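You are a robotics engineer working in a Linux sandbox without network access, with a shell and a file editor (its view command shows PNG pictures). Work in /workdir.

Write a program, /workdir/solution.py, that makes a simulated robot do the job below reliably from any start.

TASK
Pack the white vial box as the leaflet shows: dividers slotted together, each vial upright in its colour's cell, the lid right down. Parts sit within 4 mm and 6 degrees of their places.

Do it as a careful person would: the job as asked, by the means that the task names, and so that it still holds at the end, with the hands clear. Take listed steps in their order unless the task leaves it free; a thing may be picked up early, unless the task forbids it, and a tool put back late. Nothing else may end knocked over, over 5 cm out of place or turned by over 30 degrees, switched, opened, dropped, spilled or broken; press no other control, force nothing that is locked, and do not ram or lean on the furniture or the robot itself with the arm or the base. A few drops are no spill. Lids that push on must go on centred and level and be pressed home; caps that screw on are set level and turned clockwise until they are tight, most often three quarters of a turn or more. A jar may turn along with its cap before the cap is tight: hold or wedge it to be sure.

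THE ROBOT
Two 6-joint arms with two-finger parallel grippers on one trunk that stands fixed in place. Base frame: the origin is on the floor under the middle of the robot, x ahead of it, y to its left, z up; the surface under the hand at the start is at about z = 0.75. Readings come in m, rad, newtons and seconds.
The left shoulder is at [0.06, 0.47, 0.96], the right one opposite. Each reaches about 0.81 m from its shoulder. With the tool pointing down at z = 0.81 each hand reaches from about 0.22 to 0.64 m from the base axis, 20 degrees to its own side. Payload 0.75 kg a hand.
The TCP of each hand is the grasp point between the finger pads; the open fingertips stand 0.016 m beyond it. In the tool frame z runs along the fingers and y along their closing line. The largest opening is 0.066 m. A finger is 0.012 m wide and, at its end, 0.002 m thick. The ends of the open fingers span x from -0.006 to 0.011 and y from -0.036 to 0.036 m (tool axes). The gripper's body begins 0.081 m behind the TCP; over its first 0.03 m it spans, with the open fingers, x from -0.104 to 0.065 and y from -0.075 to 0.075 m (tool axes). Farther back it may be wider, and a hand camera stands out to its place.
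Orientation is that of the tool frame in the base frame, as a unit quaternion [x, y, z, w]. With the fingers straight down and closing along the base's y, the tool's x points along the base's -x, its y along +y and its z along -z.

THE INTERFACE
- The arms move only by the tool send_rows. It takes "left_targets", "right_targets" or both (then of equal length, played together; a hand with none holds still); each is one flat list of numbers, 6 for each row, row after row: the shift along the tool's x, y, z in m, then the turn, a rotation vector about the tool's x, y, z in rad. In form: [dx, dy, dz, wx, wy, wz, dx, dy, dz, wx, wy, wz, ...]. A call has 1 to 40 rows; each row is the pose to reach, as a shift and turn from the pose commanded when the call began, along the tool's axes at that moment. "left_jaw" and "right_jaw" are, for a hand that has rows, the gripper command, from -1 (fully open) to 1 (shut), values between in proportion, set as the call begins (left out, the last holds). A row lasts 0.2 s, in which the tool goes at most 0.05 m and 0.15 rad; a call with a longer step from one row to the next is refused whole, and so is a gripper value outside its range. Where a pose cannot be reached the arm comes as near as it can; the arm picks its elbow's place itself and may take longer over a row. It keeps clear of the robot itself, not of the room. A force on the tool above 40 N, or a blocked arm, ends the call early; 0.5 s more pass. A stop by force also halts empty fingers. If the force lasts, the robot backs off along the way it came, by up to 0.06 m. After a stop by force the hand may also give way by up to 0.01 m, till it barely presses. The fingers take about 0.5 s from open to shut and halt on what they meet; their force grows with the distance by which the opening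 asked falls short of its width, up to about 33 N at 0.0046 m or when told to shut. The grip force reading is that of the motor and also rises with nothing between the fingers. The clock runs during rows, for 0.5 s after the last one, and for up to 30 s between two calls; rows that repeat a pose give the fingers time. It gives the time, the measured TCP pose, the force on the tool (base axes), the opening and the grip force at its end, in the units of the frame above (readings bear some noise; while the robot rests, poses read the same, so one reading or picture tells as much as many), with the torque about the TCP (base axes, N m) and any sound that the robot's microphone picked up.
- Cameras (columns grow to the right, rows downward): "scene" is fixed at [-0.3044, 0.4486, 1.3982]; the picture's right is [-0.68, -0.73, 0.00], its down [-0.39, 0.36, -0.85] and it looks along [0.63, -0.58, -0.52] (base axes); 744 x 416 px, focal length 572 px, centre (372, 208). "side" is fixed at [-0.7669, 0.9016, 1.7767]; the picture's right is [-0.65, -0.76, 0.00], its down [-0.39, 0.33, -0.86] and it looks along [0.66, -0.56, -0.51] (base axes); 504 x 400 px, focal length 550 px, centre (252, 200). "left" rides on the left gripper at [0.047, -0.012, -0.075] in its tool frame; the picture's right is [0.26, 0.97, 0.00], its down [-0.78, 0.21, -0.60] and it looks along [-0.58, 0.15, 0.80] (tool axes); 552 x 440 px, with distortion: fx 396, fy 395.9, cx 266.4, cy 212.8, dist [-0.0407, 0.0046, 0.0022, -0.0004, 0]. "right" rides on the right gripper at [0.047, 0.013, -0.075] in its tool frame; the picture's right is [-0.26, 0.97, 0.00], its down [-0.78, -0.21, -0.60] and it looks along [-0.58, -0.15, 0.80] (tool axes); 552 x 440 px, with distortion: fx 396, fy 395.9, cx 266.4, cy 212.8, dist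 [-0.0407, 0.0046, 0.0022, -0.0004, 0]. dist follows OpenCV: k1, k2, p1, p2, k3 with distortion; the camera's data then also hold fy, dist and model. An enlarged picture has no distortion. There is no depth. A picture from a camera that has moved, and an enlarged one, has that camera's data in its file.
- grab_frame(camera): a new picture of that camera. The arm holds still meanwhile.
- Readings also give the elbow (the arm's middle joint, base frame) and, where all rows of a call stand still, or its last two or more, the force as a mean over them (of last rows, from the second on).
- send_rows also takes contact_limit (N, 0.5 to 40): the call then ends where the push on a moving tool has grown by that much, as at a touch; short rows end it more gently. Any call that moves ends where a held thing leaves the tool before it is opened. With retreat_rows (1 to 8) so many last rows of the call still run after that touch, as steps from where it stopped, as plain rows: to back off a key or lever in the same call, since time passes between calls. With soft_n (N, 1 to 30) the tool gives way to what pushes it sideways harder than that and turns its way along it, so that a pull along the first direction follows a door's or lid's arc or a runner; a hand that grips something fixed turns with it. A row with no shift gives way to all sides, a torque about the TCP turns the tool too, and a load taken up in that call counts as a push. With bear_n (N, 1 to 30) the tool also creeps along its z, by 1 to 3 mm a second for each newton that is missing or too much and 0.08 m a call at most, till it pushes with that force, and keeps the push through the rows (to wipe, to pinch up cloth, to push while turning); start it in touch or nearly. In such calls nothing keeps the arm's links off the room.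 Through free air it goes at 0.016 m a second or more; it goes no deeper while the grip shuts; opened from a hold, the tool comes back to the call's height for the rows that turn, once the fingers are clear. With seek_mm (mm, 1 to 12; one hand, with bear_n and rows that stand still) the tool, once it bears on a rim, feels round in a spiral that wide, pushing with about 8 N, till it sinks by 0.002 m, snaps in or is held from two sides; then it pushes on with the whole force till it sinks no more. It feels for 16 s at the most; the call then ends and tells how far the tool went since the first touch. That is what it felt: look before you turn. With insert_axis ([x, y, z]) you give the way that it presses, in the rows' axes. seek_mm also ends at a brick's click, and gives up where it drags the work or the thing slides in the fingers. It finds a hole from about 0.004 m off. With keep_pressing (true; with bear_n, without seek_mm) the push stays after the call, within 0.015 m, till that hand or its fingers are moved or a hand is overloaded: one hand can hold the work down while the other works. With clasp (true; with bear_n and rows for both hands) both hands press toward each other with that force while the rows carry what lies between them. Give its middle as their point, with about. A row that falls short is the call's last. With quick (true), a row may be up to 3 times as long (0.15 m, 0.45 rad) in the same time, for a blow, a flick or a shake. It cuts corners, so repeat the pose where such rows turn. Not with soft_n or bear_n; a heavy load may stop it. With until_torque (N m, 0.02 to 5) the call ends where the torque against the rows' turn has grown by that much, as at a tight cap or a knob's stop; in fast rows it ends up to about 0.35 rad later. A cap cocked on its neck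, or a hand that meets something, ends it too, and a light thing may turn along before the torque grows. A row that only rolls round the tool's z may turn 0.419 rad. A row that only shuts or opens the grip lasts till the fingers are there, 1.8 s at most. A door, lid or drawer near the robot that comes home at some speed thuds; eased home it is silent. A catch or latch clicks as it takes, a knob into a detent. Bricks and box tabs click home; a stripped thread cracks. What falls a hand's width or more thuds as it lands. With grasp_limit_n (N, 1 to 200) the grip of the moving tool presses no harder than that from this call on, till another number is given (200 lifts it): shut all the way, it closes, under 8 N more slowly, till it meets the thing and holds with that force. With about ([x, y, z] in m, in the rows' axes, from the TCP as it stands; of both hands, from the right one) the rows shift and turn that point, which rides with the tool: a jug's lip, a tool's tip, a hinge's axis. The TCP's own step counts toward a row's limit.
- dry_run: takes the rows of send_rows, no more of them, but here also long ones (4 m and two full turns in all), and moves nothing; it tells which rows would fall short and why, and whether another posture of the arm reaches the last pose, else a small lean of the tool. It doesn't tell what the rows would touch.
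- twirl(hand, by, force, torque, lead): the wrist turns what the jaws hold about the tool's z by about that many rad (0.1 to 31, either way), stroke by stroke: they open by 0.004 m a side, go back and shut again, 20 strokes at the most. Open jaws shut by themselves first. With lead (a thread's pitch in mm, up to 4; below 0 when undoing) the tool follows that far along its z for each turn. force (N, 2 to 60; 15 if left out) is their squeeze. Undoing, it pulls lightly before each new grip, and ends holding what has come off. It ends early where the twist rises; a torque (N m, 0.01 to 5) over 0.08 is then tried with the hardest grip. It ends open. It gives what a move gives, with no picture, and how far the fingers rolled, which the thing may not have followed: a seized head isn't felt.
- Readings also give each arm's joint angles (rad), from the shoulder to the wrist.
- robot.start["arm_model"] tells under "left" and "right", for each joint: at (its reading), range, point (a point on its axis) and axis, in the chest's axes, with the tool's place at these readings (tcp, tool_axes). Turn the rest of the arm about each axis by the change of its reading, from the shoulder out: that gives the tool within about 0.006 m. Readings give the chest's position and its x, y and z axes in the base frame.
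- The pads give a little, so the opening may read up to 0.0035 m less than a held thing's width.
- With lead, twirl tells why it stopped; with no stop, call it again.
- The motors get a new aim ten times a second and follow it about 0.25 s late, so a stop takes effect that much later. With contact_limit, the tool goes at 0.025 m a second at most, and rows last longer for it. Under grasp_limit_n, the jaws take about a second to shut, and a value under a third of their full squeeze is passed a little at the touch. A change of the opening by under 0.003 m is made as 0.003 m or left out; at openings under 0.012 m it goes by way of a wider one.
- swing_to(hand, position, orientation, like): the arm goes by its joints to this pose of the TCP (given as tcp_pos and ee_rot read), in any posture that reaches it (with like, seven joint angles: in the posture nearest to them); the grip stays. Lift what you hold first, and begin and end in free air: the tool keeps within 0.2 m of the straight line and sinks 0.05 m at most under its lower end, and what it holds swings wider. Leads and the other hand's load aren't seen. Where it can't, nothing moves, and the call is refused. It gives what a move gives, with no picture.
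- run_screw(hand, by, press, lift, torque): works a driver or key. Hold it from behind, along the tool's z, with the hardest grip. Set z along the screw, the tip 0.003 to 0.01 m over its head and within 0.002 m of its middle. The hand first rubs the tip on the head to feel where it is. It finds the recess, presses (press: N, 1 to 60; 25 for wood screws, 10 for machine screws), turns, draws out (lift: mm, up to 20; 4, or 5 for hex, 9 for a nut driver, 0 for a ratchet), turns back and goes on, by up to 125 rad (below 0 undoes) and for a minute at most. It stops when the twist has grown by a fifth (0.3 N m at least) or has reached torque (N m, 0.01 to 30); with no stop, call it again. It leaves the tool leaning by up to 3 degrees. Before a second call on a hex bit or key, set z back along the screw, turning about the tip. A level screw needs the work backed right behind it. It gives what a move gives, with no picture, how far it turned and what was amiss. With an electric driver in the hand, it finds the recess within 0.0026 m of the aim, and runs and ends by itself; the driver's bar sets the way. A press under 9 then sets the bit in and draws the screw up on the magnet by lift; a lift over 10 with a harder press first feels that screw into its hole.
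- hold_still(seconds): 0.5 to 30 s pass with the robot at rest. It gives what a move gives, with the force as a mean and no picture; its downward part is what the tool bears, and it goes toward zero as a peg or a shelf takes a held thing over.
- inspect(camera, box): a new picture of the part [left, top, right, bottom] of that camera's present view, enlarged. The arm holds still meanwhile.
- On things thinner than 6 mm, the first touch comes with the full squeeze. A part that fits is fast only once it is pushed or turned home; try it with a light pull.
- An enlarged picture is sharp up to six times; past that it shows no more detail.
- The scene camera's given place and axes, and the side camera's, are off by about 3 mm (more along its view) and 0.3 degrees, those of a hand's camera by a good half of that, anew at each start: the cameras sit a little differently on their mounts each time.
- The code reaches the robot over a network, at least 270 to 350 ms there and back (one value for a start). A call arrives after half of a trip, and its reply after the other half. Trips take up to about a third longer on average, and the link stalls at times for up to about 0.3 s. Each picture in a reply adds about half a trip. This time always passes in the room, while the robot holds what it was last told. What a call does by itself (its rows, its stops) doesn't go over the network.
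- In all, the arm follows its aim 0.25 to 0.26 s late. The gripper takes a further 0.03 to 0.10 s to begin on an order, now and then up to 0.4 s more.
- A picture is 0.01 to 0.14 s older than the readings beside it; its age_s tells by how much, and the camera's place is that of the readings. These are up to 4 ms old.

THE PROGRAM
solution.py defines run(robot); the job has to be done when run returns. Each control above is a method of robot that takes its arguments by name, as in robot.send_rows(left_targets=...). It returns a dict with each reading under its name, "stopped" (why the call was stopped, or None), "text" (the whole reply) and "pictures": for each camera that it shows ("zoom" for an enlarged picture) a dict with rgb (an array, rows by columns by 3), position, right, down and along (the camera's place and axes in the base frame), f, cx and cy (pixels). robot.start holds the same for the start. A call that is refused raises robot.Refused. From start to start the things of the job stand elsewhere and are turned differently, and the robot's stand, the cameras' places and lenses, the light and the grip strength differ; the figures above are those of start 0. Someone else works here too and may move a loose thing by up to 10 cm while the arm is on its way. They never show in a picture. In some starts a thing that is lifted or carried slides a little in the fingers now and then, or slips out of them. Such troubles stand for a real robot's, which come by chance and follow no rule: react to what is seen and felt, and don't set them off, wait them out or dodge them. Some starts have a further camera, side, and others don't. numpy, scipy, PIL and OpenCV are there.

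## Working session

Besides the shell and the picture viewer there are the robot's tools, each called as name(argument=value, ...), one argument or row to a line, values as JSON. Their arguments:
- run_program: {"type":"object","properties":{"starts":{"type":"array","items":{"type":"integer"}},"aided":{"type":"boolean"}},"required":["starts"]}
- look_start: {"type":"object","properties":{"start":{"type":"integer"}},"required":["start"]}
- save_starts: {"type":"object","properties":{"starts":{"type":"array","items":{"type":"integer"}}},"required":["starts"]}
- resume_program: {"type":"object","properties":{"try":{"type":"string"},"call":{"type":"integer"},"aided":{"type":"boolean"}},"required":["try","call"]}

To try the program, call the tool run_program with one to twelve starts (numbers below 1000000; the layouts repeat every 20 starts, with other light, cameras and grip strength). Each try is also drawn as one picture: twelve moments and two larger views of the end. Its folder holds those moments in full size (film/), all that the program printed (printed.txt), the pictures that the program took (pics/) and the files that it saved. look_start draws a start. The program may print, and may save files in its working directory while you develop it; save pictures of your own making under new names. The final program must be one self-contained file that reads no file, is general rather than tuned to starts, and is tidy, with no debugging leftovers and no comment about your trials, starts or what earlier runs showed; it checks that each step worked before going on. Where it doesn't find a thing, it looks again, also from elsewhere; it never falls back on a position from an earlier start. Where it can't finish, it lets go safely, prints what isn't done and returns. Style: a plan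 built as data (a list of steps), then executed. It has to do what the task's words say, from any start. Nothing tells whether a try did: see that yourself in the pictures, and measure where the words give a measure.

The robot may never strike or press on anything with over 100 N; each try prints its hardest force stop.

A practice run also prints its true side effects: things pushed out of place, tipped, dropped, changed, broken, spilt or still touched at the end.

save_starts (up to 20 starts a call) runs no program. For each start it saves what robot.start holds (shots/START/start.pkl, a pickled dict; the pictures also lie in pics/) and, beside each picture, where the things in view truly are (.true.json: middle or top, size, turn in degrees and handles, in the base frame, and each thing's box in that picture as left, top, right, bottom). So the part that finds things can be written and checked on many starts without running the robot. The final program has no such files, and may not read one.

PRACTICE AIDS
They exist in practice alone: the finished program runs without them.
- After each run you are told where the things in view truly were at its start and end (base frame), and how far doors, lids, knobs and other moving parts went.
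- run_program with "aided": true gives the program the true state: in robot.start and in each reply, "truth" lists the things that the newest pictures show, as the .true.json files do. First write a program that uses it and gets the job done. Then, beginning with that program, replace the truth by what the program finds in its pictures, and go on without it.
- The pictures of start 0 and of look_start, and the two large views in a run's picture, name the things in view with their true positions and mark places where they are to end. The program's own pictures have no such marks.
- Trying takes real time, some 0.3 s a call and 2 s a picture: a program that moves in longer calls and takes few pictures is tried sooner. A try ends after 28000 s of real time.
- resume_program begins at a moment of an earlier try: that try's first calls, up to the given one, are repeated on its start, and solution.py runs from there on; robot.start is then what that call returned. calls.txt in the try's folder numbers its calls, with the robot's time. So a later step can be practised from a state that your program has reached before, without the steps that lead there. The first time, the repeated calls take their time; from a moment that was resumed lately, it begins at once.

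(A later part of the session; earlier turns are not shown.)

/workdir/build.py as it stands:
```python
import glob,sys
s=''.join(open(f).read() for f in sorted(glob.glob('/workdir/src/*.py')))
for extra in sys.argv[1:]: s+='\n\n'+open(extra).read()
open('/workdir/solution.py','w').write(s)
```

```bash
cd /workdir && cat src/65_steps.py src/70_plan.py; cat dbg.py x7.py
```

```text
# ---------------------------------------------------------------- the steps of the job

PITCH = 27 * MM        # between the box's cells
CELLS = np.array([((column - 1.5) * PITCH, row * PITCH, BOX.FLOOR * MM) for column in range(4) for row in (0.5, -0.5)])
EASY_REACH = 0.535     # from the shoulder; within it the hand can be steered finely at any height over the box


class Packer(Handler):

    def recover(self):
        self.free_hands()
        self.find_astray()
        if self.vials:
            self.draw_box_near()
            covered = not self.carrier(self.lid) and clearance(self.lid.middle(), self.box) < 10 * MM
            if all(card.parent is self.box for card in self.dividers) and not covered:
                self.square_dividers()

    # the box

    def way_for_box(self):
        """The shortest free shift along the table that brings all the cells within the right arm's easy reach."""
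        def stretch(way):
            return np.linalg.norm((apply(box.world(), CELLS) + way - self.right.shoulder)[:, :2], axis=1).max()

        box = self.box
        if stretch(0) < EASY_REACH:
            return np.zeros(3)
        rim = box.outline()[::4]
        others = [body for body in self.on(None) if body is not box]
        least = [min(clearance(rim, body).min() - 2 * MM, 18 * MM) for body in others]
        ways = [np.array([x, y, 0]) / 100 for x in range(-22, 6) for y in range(-22, 6)]
        ways.sort(key=lambda way: np.linalg.norm(way) + 10 * max(stretch(way) - EASY_REACH + 12 * MM, 0))
        return next(way for way in ways if way[0] >= min(self.work_area()[0] + 0.01 - rim[:, 0].min(), 0) and all(
            clearance(rim + way * np.linspace(0, 1, 12)[:, None, None], body).min() >= room
            for body, room in zip(others, least)))

    def draw_box_near(self):
        box, arm = self.box, self.carrier(self.box)
        if arm is None:
            if np.linalg.norm(self.way_for_box()) < 12 * MM:
                return
            arm = self.right
            self.put_aside(arm)
            self.grasp(arm, box)
        place = shift(*self.way_for_box()) @ levelled(box.world())
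        arm.move(*(shift(z=5 * MM) @ goal @ inv(box.place) for goal in (levelled(box.world()), place)), pace=0.008)
        arm.move(shift(z=-2 * MM) @ place @ inv(box.place), pace=0.002)
        self.release(arm)
        self.sight_box(arm)

    def occupant(self, shape, seat):
        return next((body for body in self.on(self.box) if body.shape is shape
                     and np.linalg.norm((body.place - seat)[:2, 3]) < 8 * MM), None)

    def over(self, body):
        """A pose from which the right hand's camera sees the box and a thing in it."""
        goals = [shift(*body.middle()[:2], OVERHEAD + 0.04) @ way @ DOWN @ shift(0.01) for way in ANY_TURNS]
        return min(goals, key=lambda goal: self.right.effort(goal) + self.blindness(self.right, goal))

    def check_seat(self, body, seat):
        """A thing that is not in its seat counts as loose again."""
        if np.linalg.norm((body.place - seat)[:3, 3]) > 3.5 * MM or lean(body.place) > 5 * DEG:
            body.attach(None)
            raise Trouble(f"{body} is not right in its place")
        body.place = seat @ turn(z=heading(inv(seat) @ body.place))

    # the dividers

    def set_divider(self, shape, seat):
        arm, card = self.right, self.occupant(shape, seat)
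        if card is None:
            if not self.load(arm):
                self.pick(arm, min((card for card in self.dividers if card.shape is shape and card.parent is not self.box),
                                   key=lambda card: (card.parent is self.holder, self.easiest(arm, card)[0])))
            card, turned = self.load(arm), self.bring(arm, seat, HALF_TURNS, NO_TURN)
            self.enter(arm, card, turned)
            self.release(arm, self.box)
            card.place = turned
        self.travel(arm, self.over(card), arm.OPEN)
        self.observe(arm, card, {self.box: spread(2.5, 1, 0.3, 2), card: spread(0.7, 2, 1.5, 1.5)}, self.on(self.box))
        self.check_seat(card, seat)

    def enter(self, arm, card, seat):
        """Dips one corner into the box, slides it to the wall, levels the card and lowers it."""
        half, held, frame = card.shape.half, inv(card.place), self.box.place @ seat
        inward = frame[:3, 0] @ unit((arm.shoulder - frame[:3, 3]) * (1, 1, 0))
        end, slope, rim = np.copysign(1, inward), 0.5 - 0.15 * abs(inward), (BOX.TOP - BOX.FLOOR) * MM
        corner, foot = apply(card.place, (end * half, 0, 0)), card.place[:3, 3]

        def dipped(depth):
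            return (frame @ shift(end * (half - 1.8 * MM + slope * depth), 0, rim - depth)
                    @ turn(y=end * 4 * MM / half) @ shift(-end * half) @ held)

        arm.settle(dipped(-3 * MM), corner, 1 * MM, end * frame[:3, 0])
        if self.descend(arm, [dipped(11 * MM)], corner) > 3.5 * MM:
            raise Trouble("the divider came down on the rim")
        pushed = apply(inv(frame), card.world()[:3, 3])[0]
        self.box.place = shift(*frame[:3, 0] * pushed) @ self.box.place
        arm.move(self.box.place @ seat @ shift(z=42 * MM) @ held, pace=0.003)
        fit([self.picture(arm, [self.box])], {self.box: spread(2, 0.3, 0.1, 2)}, self.on(self.box), [card])
        stages = [self.box.place @ seat @ shift(z=height * MM) @ held for height in (33, 27, 19, 10, 1)]
        arm.move(stages[0], pace=0.003)
        short = self.descend(arm, stages[1:], foot)
        if short > 2.5 * MM:
            raise Trouble(f"the divider sticks {short / MM:.0f} mm above its place")

    def look_inside(self, arm, cards):
        """A picture down into the box along the short dividers, to which the box and its vials are fitted."""
        def cost(goal):
            effort = arm.effort(goal)
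            return effort + sum(50 / (self.in_sight(arm, goal, card)[0] + 3) for card in cards if effort < np.inf)

        box, inside = self.box, self.on(self.box)
        goals = [shift(*apply(box.place, (0, y * MM, 0.22))) @ way @ turn(y=pitch * DEG) @ DOWN @ shift(*-arm.mount[:3, 3])
                 for y in range(-90, 91, 30) for way in ANY_TURNS for pitch in (0, 20)]
        self.travel(arm, min(goals, key=cost), arm.OPEN)
        view, box.place = arm.look(box.corners()), levelled(box.place)
        fit([view], {box: spread(2, 0.3, 0.1, 2)}, hiding=inside)
        if evidence(box) < 0.3:
            self.miss(box)
        for vial in (body for body in inside if body.shape is VIAL):
            fit([view], {vial: spread(1.3, 0.5, 0.5)}, hiding=[box, *inside], tries=16)
        return view

    def swing(self, view, card):
        """Fits a short divider by its top edge, and tells how far it has turned in its slot."""
        square = shift(round(card.place[0, 3] / PITCH) * PITCH, 0, BOX.FLOOR * MM) @ turn(z=np.pi / 2)
        guesses = [Body(CREST, square @ turn(z=yaw * DEG), self.box) for yaw in range(-12, 13, 4)]
        for guess in guesses:
            fit([view], {guess: spread((0, 1), yaw=2)}, hiding={self.box, *self.on(self.box)} - {card}, tries=16)
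        best = max(guesses, key=lambda guess: guess.hits.sum())
        if evidence(best) < 0.15:
            raise Trouble("a short divider does not show in its place")
        card.place = best.place
        return heading(inv(square) @ card.place)

    def square_dividers(self):
        """Turns back the short dividers that have swung, each by a vial that it has pushed aside or else by itself."""
        arm, cards = self.right, [card for card in self.dividers if card.shape is SHORT]
        self.put_aside(arm)
        for _ in range(5):
            view = self.look_inside(arm, cards)
            swing, card = max(((self.swing(view, card), card) for card in cards), key=lambda item: abs(item[0]))
            if abs(swing) < 4.5 * DEG:
                return
            corners = [np.array([-np.sign(swing), 1, 0]) * side for side in (1, -1)]
            pushed = [(self.occupant(VIAL, shift(*corner * PITCH / 2) @ card.place), corner) for corner in corners]
            body, corner = next(((vial, corner) for vial, corner in pushed if vial), (card, 0))
            self.grasp(arm, body)
            yaw = heading(inv(self.box.place) @ body.world()) - swing * (body is card)
            place = shift(*card.place[:3, 3] + np.array([12.7, 13.5, 0]) * MM * corner) @ turn(z=yaw)
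            goal = self.box.place @ shift(z=1 * MM) @ place @ inv(body.place)
            arm.move(goal, pace=0.002)
            self.release(arm, self.box)
        raise Trouble("a short divider stays askew")

    # the vials

    def pack_vial(self, colour, seat):
        arm, vial = self.right, self.occupant(VIAL, seat)
        if vial is None:
            vial = self.fetch_vial(colour)
            offsets = [shift(x * MM, y * MM) for x, y in ((0, 0), (15, 15), (15, -15), (-15, 15), (-15, -15))]
            turned = self.bring(arm, seat, DIAGONALS, offsets)
            goal, foot = self.box.place @ turned @ inv(vial.place), vial.place[:3, 3]
            arm.settle(shift(z=80 * MM) @ goal, foot)
            short = self.descend(arm, [shift(z=height * MM) @ goal for height in (68, 57, 44, 30, 15, 2)], foot)
            if short > 3.5 * MM:
                raise Trouble(f"the vial sticks {short / MM:.0f} mm above its place")
            self.release(arm, self.box)
            vial.place = turned
        self.travel(arm, self.over(vial), arm.OPEN)
        self.sight_box(arm)
        self.sight_vial(arm, vial)
        self.check_seat(vial, seat)

    def fetch_vial(self, colour):
        """Gets a vial upright into the right hand, if need be by way of the table and the left hand."""
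        for _ in range(6):
            vial = self.load(self.right) or self.load(self.left) or self.take_vial(colour)
            arm = self.carrier(vial)
            if vial.shape is LYING:
                self.turn_upright(arm, vial)
            if arm is self.right and lean(vial.place @ DOWN) < 9 * DEG:
                return vial
            self.put_within_reach(arm)
        raise Trouble(f"the right hand cannot get an upright hold on a {colour} vial")

    def take_vial(self, colour):
        options = [(self.easiest(arm, vial)[0] + 0.9 * (arm is self.left), arm, vial)
                   for arm in self.arms for vial in self.on(None) if vial.colour == colour]
        if not options:
            raise Trouble(f"there is no {colour} vial left")
        effort, arm, vial = min(options, key=lambda option: option[0])
        if effort == np.inf:
            self.miss(vial)
        self.pick(arm, vial)
        return vial

    def turn_upright(self, arm, vial):
        """Lays a lying vial down with its cap toward the shoulder and takes it aslant, so that a roll stands it up."""
        def spots():
            for point in sorted(self.free_points(0.03)[0][::2], key=lambda point: np.linalg.norm(point - vial.middle())):
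                facing = shift(*point) @ turn(z=np.arctan2(*(arm.shoulder - point)[1::-1]))
                for spot in (facing @ turn(z=yaw * DEG) for yaw in (15, -15, 35, -35)):
                    if min(clearance(apply(spot, LYING.vertices), body).min() for body in self.on(None)) > 12 * MM:
                        yield -sum(self.easiest(arm, vial, spot, tools=tools)[0] for tools in (None, [ASLANT])), spot

        if lean(vial.place @ DOWN) < 35 * DEG:
            spot = best_of(spots(), -np.inf, -0.9)
            if spot is None:
                raise Trouble("there is no room to stand the vial up")
            self.put(arm, spot)
            self.pick(arm, vial, [ASLANT])
        vial.shape, vial.place = VIAL, vial.place @ LYING.foot
        arm.move(shift(z=0.06) @ arm.place)

    # the lid

    def close_box(self, seat):
        arm = self.right
        if not self.occupant(LID, seat):
            self.fetch_lid(arm, seat)
            offsets = [shift(*way[:2, 0] * aside * MM, up * MM)
                       for way in ANY_TURNS for aside in (80, 105, 130) for up in (0, 45)]
            turned = self.bring(arm, seat, HALF_TURNS, offsets)
            goal, foot = self.box.place @ turned @ inv(self.lid.place), self.lid.place[:3, 3]
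            arm.move(shift(z=75 * MM) @ goal)
            arm.settle(shift(z=50 * MM) @ goal, foot)
            short = self.descend(arm, [shift(z=height * MM) @ goal for height in (38, 27, 15, 7, 1)], foot)
            if short > 17 * MM:
                raise Trouble(f"the lid sticks {short / MM:.0f} mm above its place")
            self.release(arm, self.box)
        self.press_lid(arm, seat)
        for view in self.circle(arm, self.box, 3, []):
            fit([view], {self.box: spread(2.5, 1, 0.3, 2), self.lid: spread(0.7, 3, 1.5, 0.7)})
            if evidence(self.lid) > 0.4:
                return self.check_seat(self.lid, seat)
        self.miss(self.lid)

    def fetch_lid(self, arm, seat):
        """Gets the lid into the hand; if that can only take it leaning, by way of a nearer place."""
        for _ in range(2):
            if not self.load(arm):
                self.pick(arm, self.lid)
            if lean(self.lid.place @ DOWN) < 18 * DEG and self.easiest(arm, self.lid, self.box.place @ seat)[0] < np.inf:
                return
            self.put_within_reach(arm)
        raise Trouble("the lid cannot be brought to the box")

    def press_lid(self, arm, seat):
        """Presses the middle of the lid with the shut fingers, and feels how high it stays."""
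        turned = seat @ turn(z=heading(inv(seat) @ self.lid.place))
        goal = self.box.place @ turned @ self.easiest(arm, self.lid, tools=[pinch(0, LID.TOP)])[1] @ pinch(0, LID.TOP)
        high = max(self.lid.place[2, 3] - seat[2, 3], 0)
        self.travel(arm, shift(z=high + 30 * MM) @ goal, 0)
        arm.move(shift(z=high + 8 * MM) @ goal, pace=0.006)
        stages = [shift(z=height) @ goal for height in np.arange(-8 * MM, high + 3 * MM, 7 * MM)[::-1]]
        self.lid.place = shift(z=max(self.descend(arm, stages, TIPS) - 8 * MM, 0)) @ turned
        arm.move(shift(z=20 * MM) @ arm.place, pace=0.01)

    def clear_away(self):
        """Puts down what the hands hold, and takes them out of the way."""
        for arm in self.arms:
            self.put_aside(arm)
            self.withdraw(arm)


# ---------------------------------------------------------------- the plan

ATTEMPTS = 8


def make_plan():
    """Each step is a name, the packer's method for it and that method's arguments."""
    plan = [(f"find the {name}", Packer.search, (find,)) for name, find in (
        ("box", Packer.calibrate_right), ("vial stand", Packer.calibrate_left), ("dividers", Packer.find_holder),
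        ("lid", Packer.find_lid), ("vials", Packer.find_vials))]
    plan += [("draw the box near", Packer.draw_box_near, ()),
             ("long divider", Packer.set_divider, (LONG, shift(z=BOX.FLOOR * MM)))]
    plan += [(f"short divider {k + 1}", Packer.set_divider, (SHORT, shift(x, 0, BOX.FLOOR * MM) @ turn(z=np.pi / 2)))
             for k, x in enumerate((0, -PITCH, PITCH))]
    plan += [(f"{colour} vial {k + 1}", Packer.pack_vial, (colour, shift(*CELLS[2 * column + k])))
             for column, colour in enumerate(HUES) for k in range(2)]
    return plan + [("dividers square", Packer.square_dividers, ()),
                   ("lid", Packer.close_box, (shift(z=BOX.SHOULDER * MM),)), ("hands clear", Packer.clear_away, ())]


def carry_out(packer, name, action, arguments):
    """Tries a step until it has worked, putting things in order after each failure."""
    for attempt in range(ATTEMPTS):
        for arm in packer.arms:
            arm.whim = 0.3 * max(attempt - 1, 0)
        try:
            if attempt:
                packer.recover()
            action(packer, *arguments)
            return True
        except Trouble as trouble:
            print(f"{name}: {trouble}")
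    return False


def run(robot):
    packer, plan = Packer(robot), make_plan()
    for done, step in enumerate(plan):
        if not carry_out(packer, *step):
            packer.astray.clear()
            carry_out(packer, *plan[-1])
            print("Not done:", ", ".join(name for name, _, _ in plan[done:]))
            return
    print("The box is packed.")
# ---- development only: logs and overlays
import pickle, time, traceback
np.set_printoptions(precision=1, suppress=True, linewidth=200)
_LOG = open('log.txt', 'w'); _S = np.diag(spread(1, 1, 1, 1)); _N = [0]; _T = {'t': 0, 'calls': 0, 'packer': None, 'quiet': 0, 'pics': 0}
def log(*a): print(f"[{_T['calls']:3d} {_T['t']:5.0f}]", *a, file=_LOG, flush=True)
_NAMES = {BOX: 'box', HOLDER: 'holder', STAND: 'stand', LID: 'lid', VIAL: 'vial', LONG: 'long', SHORT: 'short', LYING: 'lying'}
def _draw(view, probes):
    if not hasattr(view, '_im'):
        _N[0] += 1; view._n = _N[0]
        view._im = np.clip(view.rgb[..., ::-1] * 170. / np.percentile(view.rgb, 90), 0, 255).astype(np.uint8).copy()
        self = _T['packer']
        state = [(_NAMES[b.shape], b.world(), b.colour, 'hand' if self.carrier(b) else _NAMES.get(b.parent and b.parent.shape), None) for b in self.things()]
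        view._state = dict(state=state, hand=view.hand.place, mount=view.mount, gap=view.arm.gap, f=view.f, centre=view.centre, call=_T['calls'])
        pickle.dump(view._state, open(f'o{view._n:02d}.pkl', 'wb'))
    for p in probes:
        if p.view is view:
            for u, h in zip(p.pixels * 16, p.hits):
                cv2.circle(view._im, (int(u[0]), int(u[1])), 22, (0, 255, 0) if h > .4 else (0, 0, 255), -1, cv2.LINE_AA, 4)
    cv2.imwrite(f'o{view._n:02d}.jpg', view._im)
_fit = fit
def fit(views, doubts, *a, **k):
    before = {b: b.place.copy() for b in doubts}
    if _T['quiet'] or not _T['packer']: return _fit(views, doubts, *a, **k)
    _draw(views[0], [])
    probes = _fit(views, doubts, *a, **k); _draw(views[0], probes)
    for b in doubts:
        held = _T['packer'].carrier(b)
        log(f'  o{views[0]._n:02d}', views[0].arm.side[0], _NAMES[b.shape], 'HELD' * bool(held), to_step(inv(before[b]) @ b.place) / _S, f'ev {evidence(b):.2f} weak {weakest(b):.2f} n', b.samples.round().astype(int))
    return probes
_search = Bench.search
def _s(self, find, last=None):
    _T['quiet'] += 1; log('SEARCH', find.__name__)
    try: _search(self, find, last)
    finally: _T['quiet'] -= 1
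    if last or find.__name__ == 'find_vials':
        for b in self.things(): log('    ', _NAMES[b.shape], b.colour, (b.world()[:3, 3] * 1000), round(heading(b.world()) / DEG), round(evidence(b), 2))
Bench.search = _s
_glide = Arm.glide
def glide(self, goal, point=(0, 0, 0), *a, **k):
    m = _glide(self, goal, point, *a, **k)
    log('  glide z', round(apply(self.place, point)[2] * 1000 - 750, 1), 'miss', m / MM, 'rot', to_step(inv(self.place) @ goal)[3:] / DEG, 'F', np.array(_T['last'][self.side + '_ft_force'])); return m
Arm.glide = glide
_grip = Arm.grip
def grip(self, gap, *a, **k):
    _grip(self, gap, *a, **k); log('  grip', self.side[0], round(gap * 1000, 1), '->', round(self.gap * 1000, 2), _T['last'][self.side + '_grasp_force'])
Arm.grip = grip
_move = Arm.move
def move(self, *goals, **k):
    _move(self, *goals, **k); log('  move', self.side[0], (goals[-1][:3, 3] * 1000).round(), 'lean', round(lean(goals[-1] @ DOWN) / DEG), 'miss', (goals[-1] - self.place)[:3, 3] / MM, to_step(inv(self.place) @ goals[-1])[3:] / DEG, 'gap', round(self.gap * 1000, 2))
Arm.move = move
_cs = Packer.check_seat
def check_seat(self, body, seat):
    log('SEAT', _NAMES[body.shape], (body.place - seat)[:3, 3] / MM, 'lean', round(lean(body.place) / DEG, 1), f'ev {evidence(body):.2f}'); _cs(self, body, seat)
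Packer.check_seat = check_seat
class _Spy:
    def __init__(s, r): s.r = r; s.start = r.start; s.Refused = r.Refused
    def __getattr__(s, n):
        def call(**k):
            r = getattr(s.r, n)(**k); _T['calls'] += 1; _T['t'] = r.get('time_s', _T['t'])
            if 'left_ft_force' in r: _T['last'] = r
            if r.get('stopped'): log('STOPPED', r['stopped'])
            for line in r['text'].splitlines():
                if any(w in line.lower() for w in ('sound', 'click', 'thud', 'heard')): log('SOUND', line[:200])
            return r
        return call
_run = run; _print = print
def print(*a, **k):
    if 'file' not in k: log('PRINT', *a)
    _print(*a, **k)
_co = carry_out
_FIELDS = ('offset', 'mount', 'plain_mount', 'aim', 'way', 'synced', 'joints', 'read', 'gap')
def _dump(P, name):
    T = P.things(); nodes = [P.left.hand, P.right.hand] + T
    pickle.dump(dict(call=_T['calls'], arms=[{k: getattr(a, k) for k in _FIELDS} for a in P.arms],
                     bodies=[(_NAMES[b.shape], b.place, b.parent and nodes.index(b.parent), b.colour, b.home[0] and nodes.index(b.home[0]), b.home[1]) for b in T]),
                open(f"state_{name.replace(' ', '_')}.pkl", 'wb'))
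def _load(robot, folder, name):
    d = pickle.load(open(f"/workdir/runs/{folder}/state_{name.replace(' ', '_')}.pkl", 'rb'))
    robot.start = pickle.load(open(f'/workdir/runs/{folder}/state0.pkl', 'rb')); P = Packer(robot); shapes = {v: k for k, v in _NAMES.items()}
    for a, f in zip(P.arms, d['arms']):
        a.__dict__.update(f); a.hand.shape = hand_shape(round(a.gap, 4)); a.locate(a.read, a.joints)
    T = [Body(shapes[b[0]], b[1], colour=b[3]) for b in d['bodies']]; nodes = [P.left.hand, P.right.hand] + T
    for t, b in zip(T, d['bodies']): t.parent = None if b[2] is None else nodes[b[2]]; t.home = (None if b[4] is None else nodes[b[4]], b[5])
    P.box, P.stand, P.holder, P.lid = T[:4]; P.dividers, P.vials = T[4:8], T[8:]; _T['packer'] = P; _T['calls'] = d['call']
    pickle.dump(robot.start, open('state0.pkl', 'wb'))
    return P
def carry_out(packer, name, *a):
    if not _T['calls']: pickle.dump({k: v for k, v in packer.left.robot.start.items()}, open('state0.pkl', 'wb'))
    if packer.vials: _dump(packer, name)
    _T['packer'] = packer; log('====', name); return _co(packer, name, *a)
_sw = Packer.swing
def swing(self, view, card):
    _T['quiet'] += 1
    try: r = _sw(self, view, card)
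    finally: _T['quiet'] -= 1
    log(f'INSIDE o{view._n} x {card.place[0, 3] / MM:.1f} swing {r / DEG:.1f}'); return r
Packer.swing = swing
def run(robot):
    try: _run(_Spy(robot))
    except Exception: log('CRASH', traceback.format_exc()); raise
    log('cpu', time.process_time())
# ---- development only: injected troubles (wrong beliefs, deliberate drops), to practise the recoveries
_E = {'pending': None, 'rng': None}
def _elsewhere(P, bodies):
    rng = _E['rng']; c = bodies[0].world()[:3, 3]
    for _ in range(300):
        a = rng.uniform(0, 2 * np.pi); d = np.array([np.cos(a), np.sin(a), 0]) * rng.uniform(.04, .095)
        if .25 < (c + d)[0] < .47 and min(np.linalg.norm((c + d - arm.shoulder)[:2]) for arm in (P.arms if bodies[0].shape not in (BOX, LID, HOLDER) else [P.right])) < .5: break
    M = shift(*c + d) @ turn(z=rng.uniform(-.7, .7)) @ shift(*-c)
    for b in bodies: b.place = M @ b.place
    log('INJECT belief', str(bodies[0]), d / MM)
_cross = Bench.cross
def cross(self, arm, goal, gap=None):
    global EASY_REACH
    e = _E['pending']; body = self.load(arm)
    if e and e[0] == 'drop' and body and (e[1] == arm.side or arm is self.right):
        _E['pending'] = None; self.rise(arm)
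        if e[2]: arm.move(shift(*(goal - arm.place)[:3, 3] * e[2]) @ arm.place) if arm.solve(shift(*(goal - arm.place)[:3, 3] * e[2]) @ arm.place) is not None else None
        log('INJECT drop', str(body), arm.side, e[2], body.world()[:3, 3] / MM)
        arm.grip(min(arm.gap + 6 * MM, arm.OPEN)); arm.grip(0); arm.synced = False
        raise Trouble('(injected) it has left the hand')
    _cross(self, arm, goal, gap)
Bench.cross = cross
_bring = Handler.bring
def bring(self, arm, *a):
    global EASY_REACH
    e = _E['pending']
    if e and e[0] == 'box':
        _E['pending'] = None
        if e[1]: EASY_REACH = max(np.linalg.norm((apply(self.box.world(), CELLS) - self.right.shoulder)[:, :2], axis=1).max() - .012, .47)
        _elsewhere(self, [self.box])
    return _bring(self, arm, *a)
Handler.bring = bring
_co2 = carry_out
def carry_out(P, name, action, args):
    if _E['rng'] is None: _E['rng'] = np.random.default_rng(int(abs(P.left.read[:3, 3].sum() + P.right.read[:3, 3].prod()) * 1e6) + SEED)
    rng = _E['rng']; u = rng.random(); _E['pending'] = None; _T['packer'] = P
    if action is Packer.set_divider:
        if u < .2: _E['pending'] = ('box', True)
        elif u < .27: _elsewhere(P, [P.holder])
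    elif action is Packer.pack_vial:
        if u < DROPS: _E['pending'] = ('drop', rng.choice(['left', 'right']), rng.choice([0, .3, .6, .9]))
        elif u < DROPS + .08: _E['pending'] = ('box', rng.random() < .7)
        elif u < DROPS + .14:
            for v in [v for v in P.on(None) if v.colour == args[0]]: _elsewhere(P, [v])
        elif u < DROPS + .18: _elsewhere(P, [P.stand] + [v for v in P.on(None) if v.shape is VIAL and clearance(v.middle(), P.stand) == 0])
    elif action is Packer.square_dividers and u < .7:
        k = rng.integers(4); x = (-1, 1, -1, 1)[k]; vial = P.occupant(VIAL, shift(x * PITCH / 2, (1, 1, -1, -1)[k] * PITCH / 2)); way = rng.choice([-1, 1])
        log('INJECT swing'); P.grasp(P.right, vial); P.right.move(shift(*P.box.place[:3, 0] * way * 4.5 * MM) @ P.right.place, pace=0.002); P.release(P.right, P.box)
    elif action is Packer.close_box:
        if u < .3: _E['pending'] = ('drop', 'right', rng.choice([0, .3, .6]))
        elif u < .6: _elsewhere(P, [P.lid])
        elif u < .8: _E['pending'] = ('box', False)
    return _co2(P, name, action, args)
SEED, DROPS = 0, .17
```

```bash
cd /workdir && python3 build.py dbg.py && ls runs | tail -12 && for s in 29 35; do echo "== $s"; grep -nE "====|PRINT|INJECT|SEARCH|STOPPED|CRASH" runs/037_start$s/log.txt | tail -32; done
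```

```text
036_start30
036_start42
037_start27
037_start29
037_start32
037_start33
037_start34
037_start35
037_start36
037_start37
037_start38
037_start40
== 29
210:[210   388] ==== short divider 2
247:[243   442] ==== short divider 3
287:[278   499] ==== red vial 1
350:[334   592] ==== red vial 2
412:[389   682] ==== yellow vial 1
474:[444   773] ==== yellow vial 2
539:[502   867] INJECT belief the green vial [-46.8  72.    0. ]
540:[502   867] INJECT belief the green vial [ 59.4 -50.8   0. ]
541:[502   867] ==== green vial 1
543:[505   871] PRINT green vial 1: the green vial is not where it was
544:[505   871] SEARCH find_vials
610:[550   942] ==== green vial 2
613:[554   948] PRINT green vial 2: the green vial is not where it was
614:[554   948] SEARCH find_vials
712:[631  1083] ==== blue vial 1
777:[689  1177] ==== blue vial 2
840:[745  1266] INJECT swing
853:[758  1288] ==== dividers square
892:[777  1322] ==== lid
903:[788  1343] INJECT belief the box [57.8 -8.   0. ]
926:[795  1353] PRINT lid: the box is not where it was
927:[795  1353] SEARCH find_box
956:[816  1394] PRINT lid: the lid came down on something
965:[824  1408] PRINT lid: the lid came down on something
997:[848  1447] PRINT lid: the right hand meets something on its way down
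1016:[859  1464] PRINT lid: the lid is not where it was
1017:[859  1464] SEARCH find_lid
1047:[871  1498] PRINT lid: the right hand cannot get at the lid
1061:[874  1506] PRINT lid: the right hand cannot get at the lid
1075:[877  1514] PRINT lid: the right hand cannot get at the lid
1076:[877  1514] ==== hands clear
1078:[878  1518] PRINT Not done: lid, hands clear
== 35
353:[307   529] PRINT red vial 2: (injected) it has left the hand
355:[308   530] SEARCH find_vials
420:[356   611] ==== yellow vial 1
433:[369   634] INJECT drop the yellow vial left 0.9 [223.9  -2.1 848.4]
437:[371   637] PRINT yellow vial 1: (injected) it has left the hand
439:[372   638] SEARCH find_vials
508:[423   718] ==== yellow vial 2
571:[479   803] ==== green vial 1
586:[494   828] INJECT drop the green vial right 0.6 [288.5 -28.2 849.6]
590:[496   831] PRINT green vial 1: (injected) it has left the hand
592:[497   833] SEARCH find_vials
660:[544   909] INJECT belief the vial stand [-34.4 -26.5   0. ]
661:[544   909] ==== green vial 2
664:[548   915] PRINT green vial 2: the green vial is not where it was
665:[548   915] SEARCH find_vials
766:[626  1041] ==== blue vial 1
831:[684  1134] INJECT belief the vial stand [74.3 55.1  0. ]
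832:[684  1134] ==== blue vial 2
835:[688  1141] PRINT blue vial 2: the blue vial is not where it was
836:[688  1141] SEARCH find_vials
869:[705  1173] PRINT blue vial 2: the blue vial is not where it was
870:[705  1173] SEARCH find_vials
965:[777  1290] ==== dividers square
979:[780  1296] ==== lid
996:[797  1324] INJECT belief the box [-41.2 -18.2   0. ]
1019:[804  1334] PRINT lid: the box is not where it was
1020:[804  1334] SEARCH find_box
1046:[822  1370] PRINT lid: the lid came down on something
1058:[833  1387] PRINT lid: the lid came down on something
1070:[844  1404] PRINT lid: the lid came down on something
1144:[903  1506] ==== hands clear
1146:[904  1510] PRINT The box is packed.
```

```bash
cd /workdir && sed -n '892,1080p' runs/037_start29/log.txt | cut -c1-190
```

```text
[777  1322] ==== lid
[778  1328]   move r [ 466. -259.  866.] lean 4 miss [ 0.6  1.1 -1.4] [ 0.1 -0.2 -0.3] gap 65.8
[780  1329]   o81 r lid  [-0.7 -0.   0.6  0.2  0.3  0.2] ev 0.65 weak 0.68 n [114  35   0]
[781  1331]   move r [ 469. -263.  840.] lean 4 miss [-0.5 -0.2 -0.9] [0.1 0.  0.3] gap 65.8
[782  1333]   glide z 66.5 miss [-0.   0.   0.6] rot [0.1 0.  0.1] F [1.5 0.4 1.6]
[783  1335]   glide z 59.7 miss [-0.2 -0.3  0.4] rot [ 0.  -0.1  0.2] F [ 0.2 -0.1  1.8]
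[784  1336]   glide z 49.2 miss [-0.1  0.3 -0.1] rot [ 0.1 -0.   0.1] F [ 1.  -0.6  2. ]
[785  1338]   glide z 41.1 miss [0.3 0.7 0. ] rot [ 0.1 -0.1  0.1] F [1.  0.1 1.9]
[786  1339]   grip r 0 -> 60.8 13.9
[787  1341]   move r [ 462. -260.  832.] lean 4 miss [ 1.1 -0.1  1.1] [0.2 0.2 0.1] gap 60.8
[788  1343]   move r [ 461. -260.  904.] lean 5 miss [ 0.5 -0.7  0.4] [0.1 0.1 0.2] gap 60.8
[788  1343] INJECT belief the box [57.8 -8.   0. ]
[789  1346]   move r [ 454. -228.  900.] lean 0 miss [ 0.5 -0.1  0.2] [-0.  -0.   0.2] gap 60.8
[791  1348]   o82 r lid HELD [-0.1 -0.1  0.4 -0.1  0.   0.1] ev 0.65 weak 0.68 n [126  35   0]
[791  1348]   o82 r lid HELD [-0.1 -0.2  0.4 -0.2  0.   0.1] ev 0.64 weak 0.67 n [126  35   0]
[791  1348]   o82 r box  [-2.   0.2  0.1 -0.  -0.  -0.2] ev 0.08 weak 0.09 n [21 40  9]
[791  1348]   o82 r long  [0. 0. 0. 0. 0. 0.] ev 0.00 weak 0.00 n [0 0 0]
[791  1348]   o82 r short  [0. 0. 0. 0. 0. 0.] ev 0.00 weak 0.00 n [0 0 0]
[791  1348]   o82 r short  [0. 0. 0. 0. 0. 0.] ev 0.00 weak 0.00 n [0 0 0]
[791  1348]   o82 r short  [ 0.  0.  0. -0. -0.  0.] ev 0.00 weak 0.00 n [1 0 0]
[793  1350]   o83 r lid HELD [-0.  -0.1 -0.  -0.1 -0.   0. ] ev 0.64 weak 0.68 n [126  35   0]
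[793  1350]   o83 r lid HELD [-0.  -0.1 -0.  -0.1 -0.   0. ] ev 0.64 weak 0.68 n [126  35   0]
[793  1350]   o83 r box  [-2.8 -1.4  0.3 -0.  -0.2 -2.1] ev 0.07 weak 0.08 n [19 50  8]
[793  1350]   o83 r long  [0. 0. 0. 0. 0. 0.] ev 0.00 weak 0.00 n [0 0 0]
[793  1350]   o83 r short  [0. 0. 0. 0. 0. 0.] ev 0.00 weak 0.00 n [0 0 0]
[793  1350]   o83 r short  [0. 0. 0. 0. 0. 0.] ev 0.00 weak 0.00 n [0 0 0]
[793  1350]   o83 r short  [ 0. -0. -0.  0.  0. -0.] ev 0.00 weak 0.00 n [1 0 0]
[795  1353]   o84 r lid HELD [-0. -0.  0. -0. -0.  0.] ev 0.65 weak 0.69 n [126  35   0]
[795  1353]   o84 r lid HELD [-0. -0. -0. -0. -0.  0.] ev 0.65 weak 0.68 n [126  35   0]
[795  1353]   o84 r box  [-1.8 -0.3  0.1 -0.  -0.  -0.4] ev 0.07 weak 0.07 n [20 36  7]
[795  1353]   o84 r long  [0. 0. 0. 0. 0. 0.] ev 0.00 weak 0.00 n [0 0 0]
[795  1353]   o84 r short  [0. 0. 0. 0. 0. 0.] ev 0.00 weak 0.00 n [0 0 0]
[795  1353]   o84 r short  [0. 0. 0. 0. 0. 0.] ev 0.00 weak 0.00 n [0 0 0]
[795  1353]   o84 r short  [ 0.  0.  0. -0. -0.  0.] ev 0.00 weak 0.00 n [1 0 0]
[795  1353] PRINT lid: the box is not where it was
[795  1353] SEARCH find_box
[796  1356]   move r [ 300. -340.  950.] lean 0 miss [-1.4 -0.9 -3.6] [-0.6  0.4  0.1] gap 60.8
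[805  1368]      box None [ 329.9 -109.   749.8] -114 0.07
[805  1368]      stand None [339.7 191.9 750. ] 90 0.63
[805  1368]      holder None [ 338.2 -289.   751.6] -89 0.71
[805  1368]      lid None [ 301.4 -341.9  903.7] 75 0.65
[805  1368]      long None [ 330.2 -109.2  752.9] 66 0.0
[805  1368]      short None [ 330.3 -107.9  752.9] -20 0.0
[805  1368]      short None [ 318.9 -133.3  752.8] -25 0.0
[805  1368]      short None [341.5 -83.4 752.9] -25 0.0
[805  1368]      vial yellow [324.1 -91.8 753.7] -159 0.62
[805  1368]      vial blue [ 301.3 -139.9  753. ] 21 0.51
[805  1368]      vial red [334.4 -65.7 753.2] -159 0.32
[805  1368]      vial red [358.7 -77.8 753.3] 111 0.51
[805  1368]      vial blue [ 325.3 -151.2  753.2] 21 0.56
[805  1368]      vial yellow [ 348.  -101.4  754.2] 21 0.55
[805  1368]      vial green [ 337.6 -123.6  754.1] -69 0.61
[805  1368]      vial green [ 312.2 -114.9  753.2] 21 0.63
[806  1376]   move l [300. 340. 950.] lean 0 miss [-1.   1.8 -1.9] [0.5 0.6 0.2] gap 65.8
[807  1380]   move r [253. -36. 900.] lean 0 miss [ 0.7  0.3 -0.7] [0.1 0.  0.1] gap 60.8
[809  1382]   o85 r lid HELD [ 0.2 -0.1 -0.1 -0.  -0.2  0. ] ev 0.72 weak 0.74 n [127  35   0]
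[809  1382]   o85 r lid HELD [ 0.2 -0.1 -0.1 -0.  -0.2  0. ] ev 0.72 weak 0.74 n [127  35   0]
[810  1385]   move r [259. -36. 831.] lean 0 miss [ 1.6 -2.6 -3.6] [-0.1 -0.4  0.2] gap 61.0
[811  1386]   glide z 24.0 miss [ 0.6 -1.9  0. ] rot [-0.4 -0.6  0.5] F [1.4 2.8 4.9]
[812  1388]   glide z 22.3 miss [-2.8 -2.  -5.3] rot [-0.9 -0.8  0.3] F [ 1.8  4.2 13.3]
[813  1390]   move r [259. -36. 831.] lean 0 miss [-0.  -1.2 -0.1] [-0.1 -0.2  0.2] gap 60.8
[814  1391]   glide z 24.5 miss [-0.2  0.2 -0.5] rot [-0.1 -0.2  0. ] F [0.4 1.5 3.6]
[815  1393]   glide z 22.4 miss [-1.8 -1.5 -5.4] rot [-0.5 -0.3 -0.2] F [ 1.   1.4 11.3]
[816  1394]   glide z 20.7 miss [ -2.8  -2.8 -11.7] rot [-1.5 -0.9 -0.4] F [-1.5 -3.7 21.6]
[816  1394] PRINT lid: the lid came down on something
[817  1397]   move r [255. -35. 902.] lean 2 miss [ 2.1 -0.7  0.5] [-0.2  0.   0.2] gap 60.8
[818  1398]   move r [253. -36. 900.] lean 0 miss [ 1.3 -0.2 -0.5] [-0.1  0.2  0.1] gap 60.8
[820  1399]   o86 r lid HELD [ 0.6  0.1 -0.1 -0.1 -1.  -0. ] ev 0.05 weak 0.01 n [125  35   0]
[820  1399]   o86 r lid HELD [-16.7   1.8  -0.8   1.1  20.3  -0.6] ev 0.28 weak 0.28 n [119  38   0]
[821  1403]   move r [261. -36. 836.] lean 20 miss [-0.5  0.  -0.1] [ 0.1 -0.1  0. ] gap 60.8
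[822  1404]   glide z 24.1 miss [-1.   0.1 -0.1] rot [ 0.1 -0.3 -0. ] F [0.6 0.5 1.7]
[823  1406]   glide z 19.2 miss [-1.4 -0.1 -2.2] rot [ 0.  -0.3 -0.1] F [0.9 1.  5.9]
[824  1408]   glide z 16.4 miss [-5.3 -1.6 -7.4] rot [-0.8 -0.8 -0.2] F [ 2.3  1.2 10.6]
[824  1408] PRINT lid: the lid came down on something
[825  1410]   move r [259. -34. 906.] lean 19 miss [ 0.7 -0.   1.1] [ 0.3 -0.1  0.4] gap 60.8
[826  1411]   move r [255. -35. 905.] lean 20 miss [-2.   0.8 -0.9] [ 0.  -0.3  0. ] gap 60.8
[828  1412]   o87 r lid HELD [-1.1  0.  -0.2  0.   1.4  0. ] ev 0.03 weak 0.01 n [120  40   0]
[828  1412]   o87 r lid HELD [-14.1   0.3  -1.6   0.3  15.8   0. ] ev 0.14 weak 0.05 n [107  50   0]
[829  1416]   move r [263. -36. 839.] lean 36 miss [0.1 1.2 1.9] [ 0.2 -0.1 -0.2] gap 60.8
[830  1417]   glide z 24.4 miss [ 0.6  0.4 -0.4] rot [ 0.4 -0.  -0.2] F [ 0.6 -0.4  2.1]
[831  1419]   glide z 17.3 miss [-0.8 -1.1 -0.3] rot [ 0.2 -0.  -0.3] F [ 0.  -0.4  0.6]
[832  1420]   glide z 11.6 miss [-0.5 -0.5 -2.6] rot [ 0.2 -0.1 -0.2] F [2.1 1.4 5.1]
[833  1422]   glide z 6.5 miss [-4.3 -1.6 -3.5] rot [-0.6 -0.3 -0.4] F [2.8 1.7 7.6]
[834  1423]   glide z 2.4 miss [-3.2 -1.1 -3.4] rot [-1.3 -0.4 -0.5] F [ 6.5  4.9 12.8]
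[835  1424]   grip r 66.0 -> 66.1 0.0
[836  1426]   move r [255. -37. 831.] lean 36 miss [0.6 0.9 1.5] [0.3 0.1 0.4] gap 66.1
[837  1428]   move r [254. -38. 868.] lean 36 miss [0.5 0.4 1.2] [0.2 0.1 0.2] gap 66.1
[838  1433]   move r [312. -97. 883.] lean 20 miss [ 0.9 -0.9 -1.5] [-0.2  0.2 -0.1] gap 66.1
[840  1434]   o88 r box  [-0.   3.5  0.2 -0.  -0.  -2.2] ev 0.53 weak 0.42 n [121   7   0]
[840  1434]   o88 r vial  [ 0.2 -0.1  0.1 -0.1 -0.  -0. ] ev 0.65 weak 0.74 n [41 32  1]
[840  1434]   o88 r vial  [-0.1 -0.1  0.1  0.  -0.1 -0. ] ev 0.55 weak 0.65 n [22 18  6]
[840  1434]   o88 r vial  [ 0.7 -0.1  0.1  0.1  0.1  0. ] ev 0.62 weak 0.71 n [37 36  9]
[840  1434]   o88 r vial  [-0.5  0.1  0.  -0.1  0.1  0. ] ev 0.58 weak 0.64 n [23 25  4]
[840  1434]   o88 r vial  [ 0.2 -0.3  0.1 -0.  -0.2  0. ] ev 0.60 weak 0.66 n [27 28  4]
[840  1434]   o88 r vial  [-0.  -0.3 -0.   0.  -0.1 -0. ] ev 0.63 weak 0.72 n [31 32  4]
[840  1434]   o88 r vial  [ 0.3 -0.1 -0.1  0.  -0.  -0. ] ev 0.63 weak 0.71 n [35 39  3]
[840  1434]   o88 r vial  [ 0.2 -0.1  0.2 -0.  -0.3 -0. ] ev 0.63 weak 0.68 n [33 42  1]
[840  1434] INSIDE o88 x -0.7 swing 4.4
[840  1434] INSIDE o88 x 27.0 swing -0.7
[840  1434] INSIDE o88 x -27.6 swing -0.7
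[841  1438]   move r [256. -35. 866.] lean 0 miss [-0.2  1.5 -0.5] [-0.3 -0.4  0.1] gap 66.1
[843  1439]   o89 r lid  [ 4.9  0.9  2.6 -1.1  0.2  0.8] ev 0.30 weak 0.26 n [118  35   0]
[845  1442]   o90 r lid  [-1.3 -7.4 -9.3 -0.6 12.5  2. ] ev 0.37 weak 0.32 n [112  30   0]
[847  1444]   o91 r lid  [ 0.2 -0.4 -0.  -0.5  0.8 -0.3] ev 0.33 weak 0.34 n [131  38   0]
[848  1447]   move r [248. -26. 822.] lean 13 miss [ -5.7  -1.7 -12.3] [-0.7 -1.  -0.2] gap 66.1
[848  1447] PRINT lid: the right hand meets something on its way down
[849  1448]   move r [253. -25. 866.] lean 14 miss [ 1.1  0.6 -0.6] [ 0.   0.1 -0. ] gap 66.1
[850  1452]   move r [320. -93. 883.] lean 20 miss [ 0.2  0.2 -0.5] [ 0.1  0.2 -0.1] gap 66.1
[852  1454]   o92 r box  [-0.1 -0.1  0.2  0.  -0.  -0.1] ev 0.51 weak 0.35 n [95 15  0]
[852  1454]   o92 r vial  [ 0.   0.3  0.1  0.2 -0.1  0. ] ev 0.62 weak 0.68 n [39 32  2]
[852  1454]   o92 r vial  [ 0.1  0.1  0.1  0.1 -0.   0. ] ev 0.39 weak 0.50 n [13  9  6]
[852  1454]   o92 r vial  [-0.1  0.1  0.   0.1  0.   0. ] ev 0.65 weak 0.76 n [36 36  9]
[852  1454]   o92 r vial  [-0.1  0.   0.1  0.   0.1 -0. ] ev 0.66 weak 0.75 n [35 36  9]
[852  1454]   o92 r vial  [-0.   0.1  0.2  0.   0.   0. ] ev 0.63 weak 0.71 n [34 37 10]
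[852  1454]   o92 r vial  [ 0.1 -0.  -0.1 -0.  -0.  -0. ] ev 0.62 weak 0.70 n [34 41  3]
[852  1454]   o92 r vial  [ 0.1  0.1  0.   0.  -0.1  0. ] ev 0.66 weak 0.72 n [35 40  1]
[852  1454]   o92 r vial  [ 0.1 -0.   0.1 -0.  -0.1  0. ] ev 0.57 weak 0.63 n [36 41  2]
[852  1454] INSIDE o92 x -0.8 swing 4.4
[852  1454] INSIDE o92 x 26.9 swing -0.8
[852  1454] INSIDE o92 x -27.7 swing -0.7
[853  1457]   move r [247. -29. 866.] lean 2 miss [ 0.4  0.5 -1.3] [ 0.2 -0.2 -0. ] gap 66.1
[855  1459]   o93 r lid  [-0.1  1.8 -0.7 -1.   0.   0.7] ev 0.32 weak 0.31 n [113  35   0]
[857  1461]   o94 r lid  [ 1.8  2.2 -2.4 -0.8  4.1  1.2] ev 0.47 weak 0.32 n [102  30   0]
[859  1464]   o95 r lid  [ 0.3  0.1  0.3  0.1 -0.   0. ] ev 0.44 weak 0.30 n [123  35   0]
[859  1464] PRINT lid: the lid is not where it was
[859  1464] SEARCH find_lid
[868  1474]      box None [ 333.  -110.2  750.2] -117 0.51
[868  1474]      stand None [339.7 191.9 750. ] 90 0.63
[868  1474]      holder None [ 338.2 -289.   751.6] -89 0.71
[868  1474]      lid None [313.7 167.6 755. ] 89 0.27
[868  1474]      long None [ 333.3 -110.5  753.4] 63 0.0
[868  1474]      short None [ 333.4 -109.5  753.3] -22 0.0
[868  1474]      short None [ 320.9 -134.3  753.3] -27 0.0
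[868  1474]      short None [345.5 -85.5 753.3] -27 0.0
[868  1474]      vial yellow [327.8 -93.1 754.4] -162 0.62
[868  1474]      vial blue [ 303.2 -140.   753.7] 18 0.39
[868  1474]      vial red [338.8 -67.3 753.7] -162 0.65
[868  1474]      vial red [363.1 -80.9 753.8] 108 0.66
[868  1474]      vial blue [ 327.  -152.4  754. ] 18 0.63
[868  1474]      vial yellow [ 351.5 -103.7  754.6] 18 0.62
[868  1474]      vial green [ 340.3 -125.5  754.5] -72 0.66
[868  1474]      vial green [ 315.4 -115.5  754. ] 18 0.57
[869  1497]   move r [328. -94. 883.] lean 20 miss [0.4 0.5 1.5] [ 0.1 -0.1  0.2] gap 66.1
[871  1498]   o96 r box  [-0.2  0.4  0.2  0.  -0.  -0.1] ev 0.64 weak 0.43 n [176  21   5]
[871  1498]   o96 r vial  [ 0.1 -0.2  0.2 -0.2 -0.1  0. ] ev 0.52 weak 0.55 n [33 38  4]
[871  1498]   o96 r vial  [ 0.1 -0.1  0.2  0.  -0.   0. ] ev 0.56 weak 0.63 n [36 27  8]
[871  1498]   o96 r vial  [ 0.   0.1  0.1  0.  -0.   0. ] ev 0.57 weak 0.64 n [30 29  5]
[871  1498]   o96 r vial  [-0.   0.   0.   0.1  0.   0. ] ev 0.53 weak 0.55 n [28 28  5]
[871  1498]   o96 r vial  [ 0.  -0.1  0.1 -0.   0.  -0. ] ev 0.54 weak 0.57 n [32 32  6]
[871  1498]   o96 r vial  [-0.   0.1  0.   0.1 -0.   0. ] ev 0.55 weak 0.58 n [28 29  5]
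[871  1498]   o96 r vial  [ 0.1 -0.1  0.1 -0.1 -0.1 -0. ] ev 0.54 weak 0.59 n [31 30  5]
[871  1498]   o96 r vial  [-0.2  0.1  0.1  0.1  0.2  0. ] ev 0.58 weak 0.62 n [35 31  2]
[871  1498] INSIDE o96 x -0.8 swing 4.4
[871  1498] INSIDE o96 x 26.9 swing -0.7
[871  1498] INSIDE o96 x -27.8 swing -0.6
[871  1498] PRINT lid: the right hand cannot get at the lid
[872  1504]   move r [348. -95. 883.] lean 20 miss [ 0.9 -0.3  2.2] [ 0.2 -0.1 -0.4] gap 66.1
[874  1506]   o97 r box  [ 0.1 -0.   0.2  0.  -0.   0.1] ev 0.56 weak 0.27 n [84  9  0]
[874  1506]   o97 r vial  [-0.2  0.   0.1  0.1 -0.  -0. ] ev 0.55 weak 0.61 n [40 34  2]
[874  1506]   o97 r vial  [ 0.1  0.5  0.   0.1 -0.   0. ] ev 0.29 weak 0.38 n [5 6 4]
[874  1506]   o97 r vial  [-0.3 -0.2  0.1  0.   0.   0. ] ev 0.63 weak 0.69 n [36 37  9]
[874  1506]   o97 r vial  [ 0.1 -0.2  0.1  0.   0.1 -0. ] ev 0.57 weak 0.63 n [34 35  6]
[874  1506]   o97 r vial  [0.2 0.2 0.  0.1 0.  0. ] ev 0.29 weak 0.29 n [5 4 3]
[874  1506]   o97 r vial  [ 0.2  0.2  0.1  0.   0.  -0. ] ev 0.55 weak 0.61 n [34 40  3]
[874  1506]   o97 r vial  [-0.2  0.1  0.  -0.1  0.  -0. ] ev 0.63 weak 0.71 n [35 38  2]
[874  1506]   o97 r vial  [ 0.4 -0.   0.  -0.2 -0.1  0. ] ev 0.60 weak 0.67 n [35 42  2]
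[874  1506] INSIDE o97 x -1.1 swing 4.3
[874  1506] INSIDE o97 x 26.6 swing -0.8
[874  1506] INSIDE o97 x -28.1 swing -0.7
[874  1506] PRINT lid: the right hand cannot get at the lid
[875  1512]   move r [328. -94. 883.] lean 20 miss [-1.1 -0.1  1.6] [-0.1 -0.   0. ] gap 66.1
[877  1514]   o98 r box  [ 0.  -0.   0.2  0.  -0.   0. ] ev 0.65 weak 0.42 n [145  21   3]
[877  1514]   o98 r vial  [ 0.3 -0.1  0.1 -0.1 -0.1  0. ] ev 0.54 weak 0.61 n [33 38  2]
[877  1514]   o98 r vial  [-0.  -0.3  0.1 -0.1 -0.   0. ] ev 0.59 weak 0.68 n [35 26  8]
[877  1514]   o98 r vial  [ 0.3  0.1  0.1  0.  -0.   0. ] ev 0.58 weak 0.64 n [31 31  5]
[877  1514]   o98 r vial  [-0.1  0.2  0.   0.  -0.  -0. ] ev 0.53 weak 0.56 n [28 28  5]
[877  1514]   o98 r vial  [-0.2 -0.   0.1 -0.1 -0.   0. ] ev 0.54 weak 0.55 n [33 33  6]
[877  1514]   o98 r vial  [-0.2  0.   0.   0.  -0.  -0. ] ev 0.53 weak 0.55 n [29 29  4]
[877  1514]   o98 r vial  [ 0.1 -0.3  0.1 -0.  -0.1  0. ] ev 0.56 weak 0.63 n [32 30  5]
[877  1514]   o98 r vial  [-0.3  0.1  0.1  0.1  0.1 -0. ] ev 0.60 weak 0.68 n [36 32  2]
[877  1514] INSIDE o98 x -0.9 swing 4.4
[877  1514] INSIDE o98 x 26.9 swing -0.7
[877  1514] INSIDE o98 x -27.9 swing -0.6
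[877  1514] PRINT lid: the right hand cannot get at the lid
[877  1514] ==== hands clear
[878  1518]   move r [ 300. -340.  950.] lean 0 miss [-1.2  0.5 -2.1] [ 0.2  0.4 -0.2] gap 66.1
[878  1518] PRINT Not done: lid, hands clear
[878  1518] cpu 147.294783248
```

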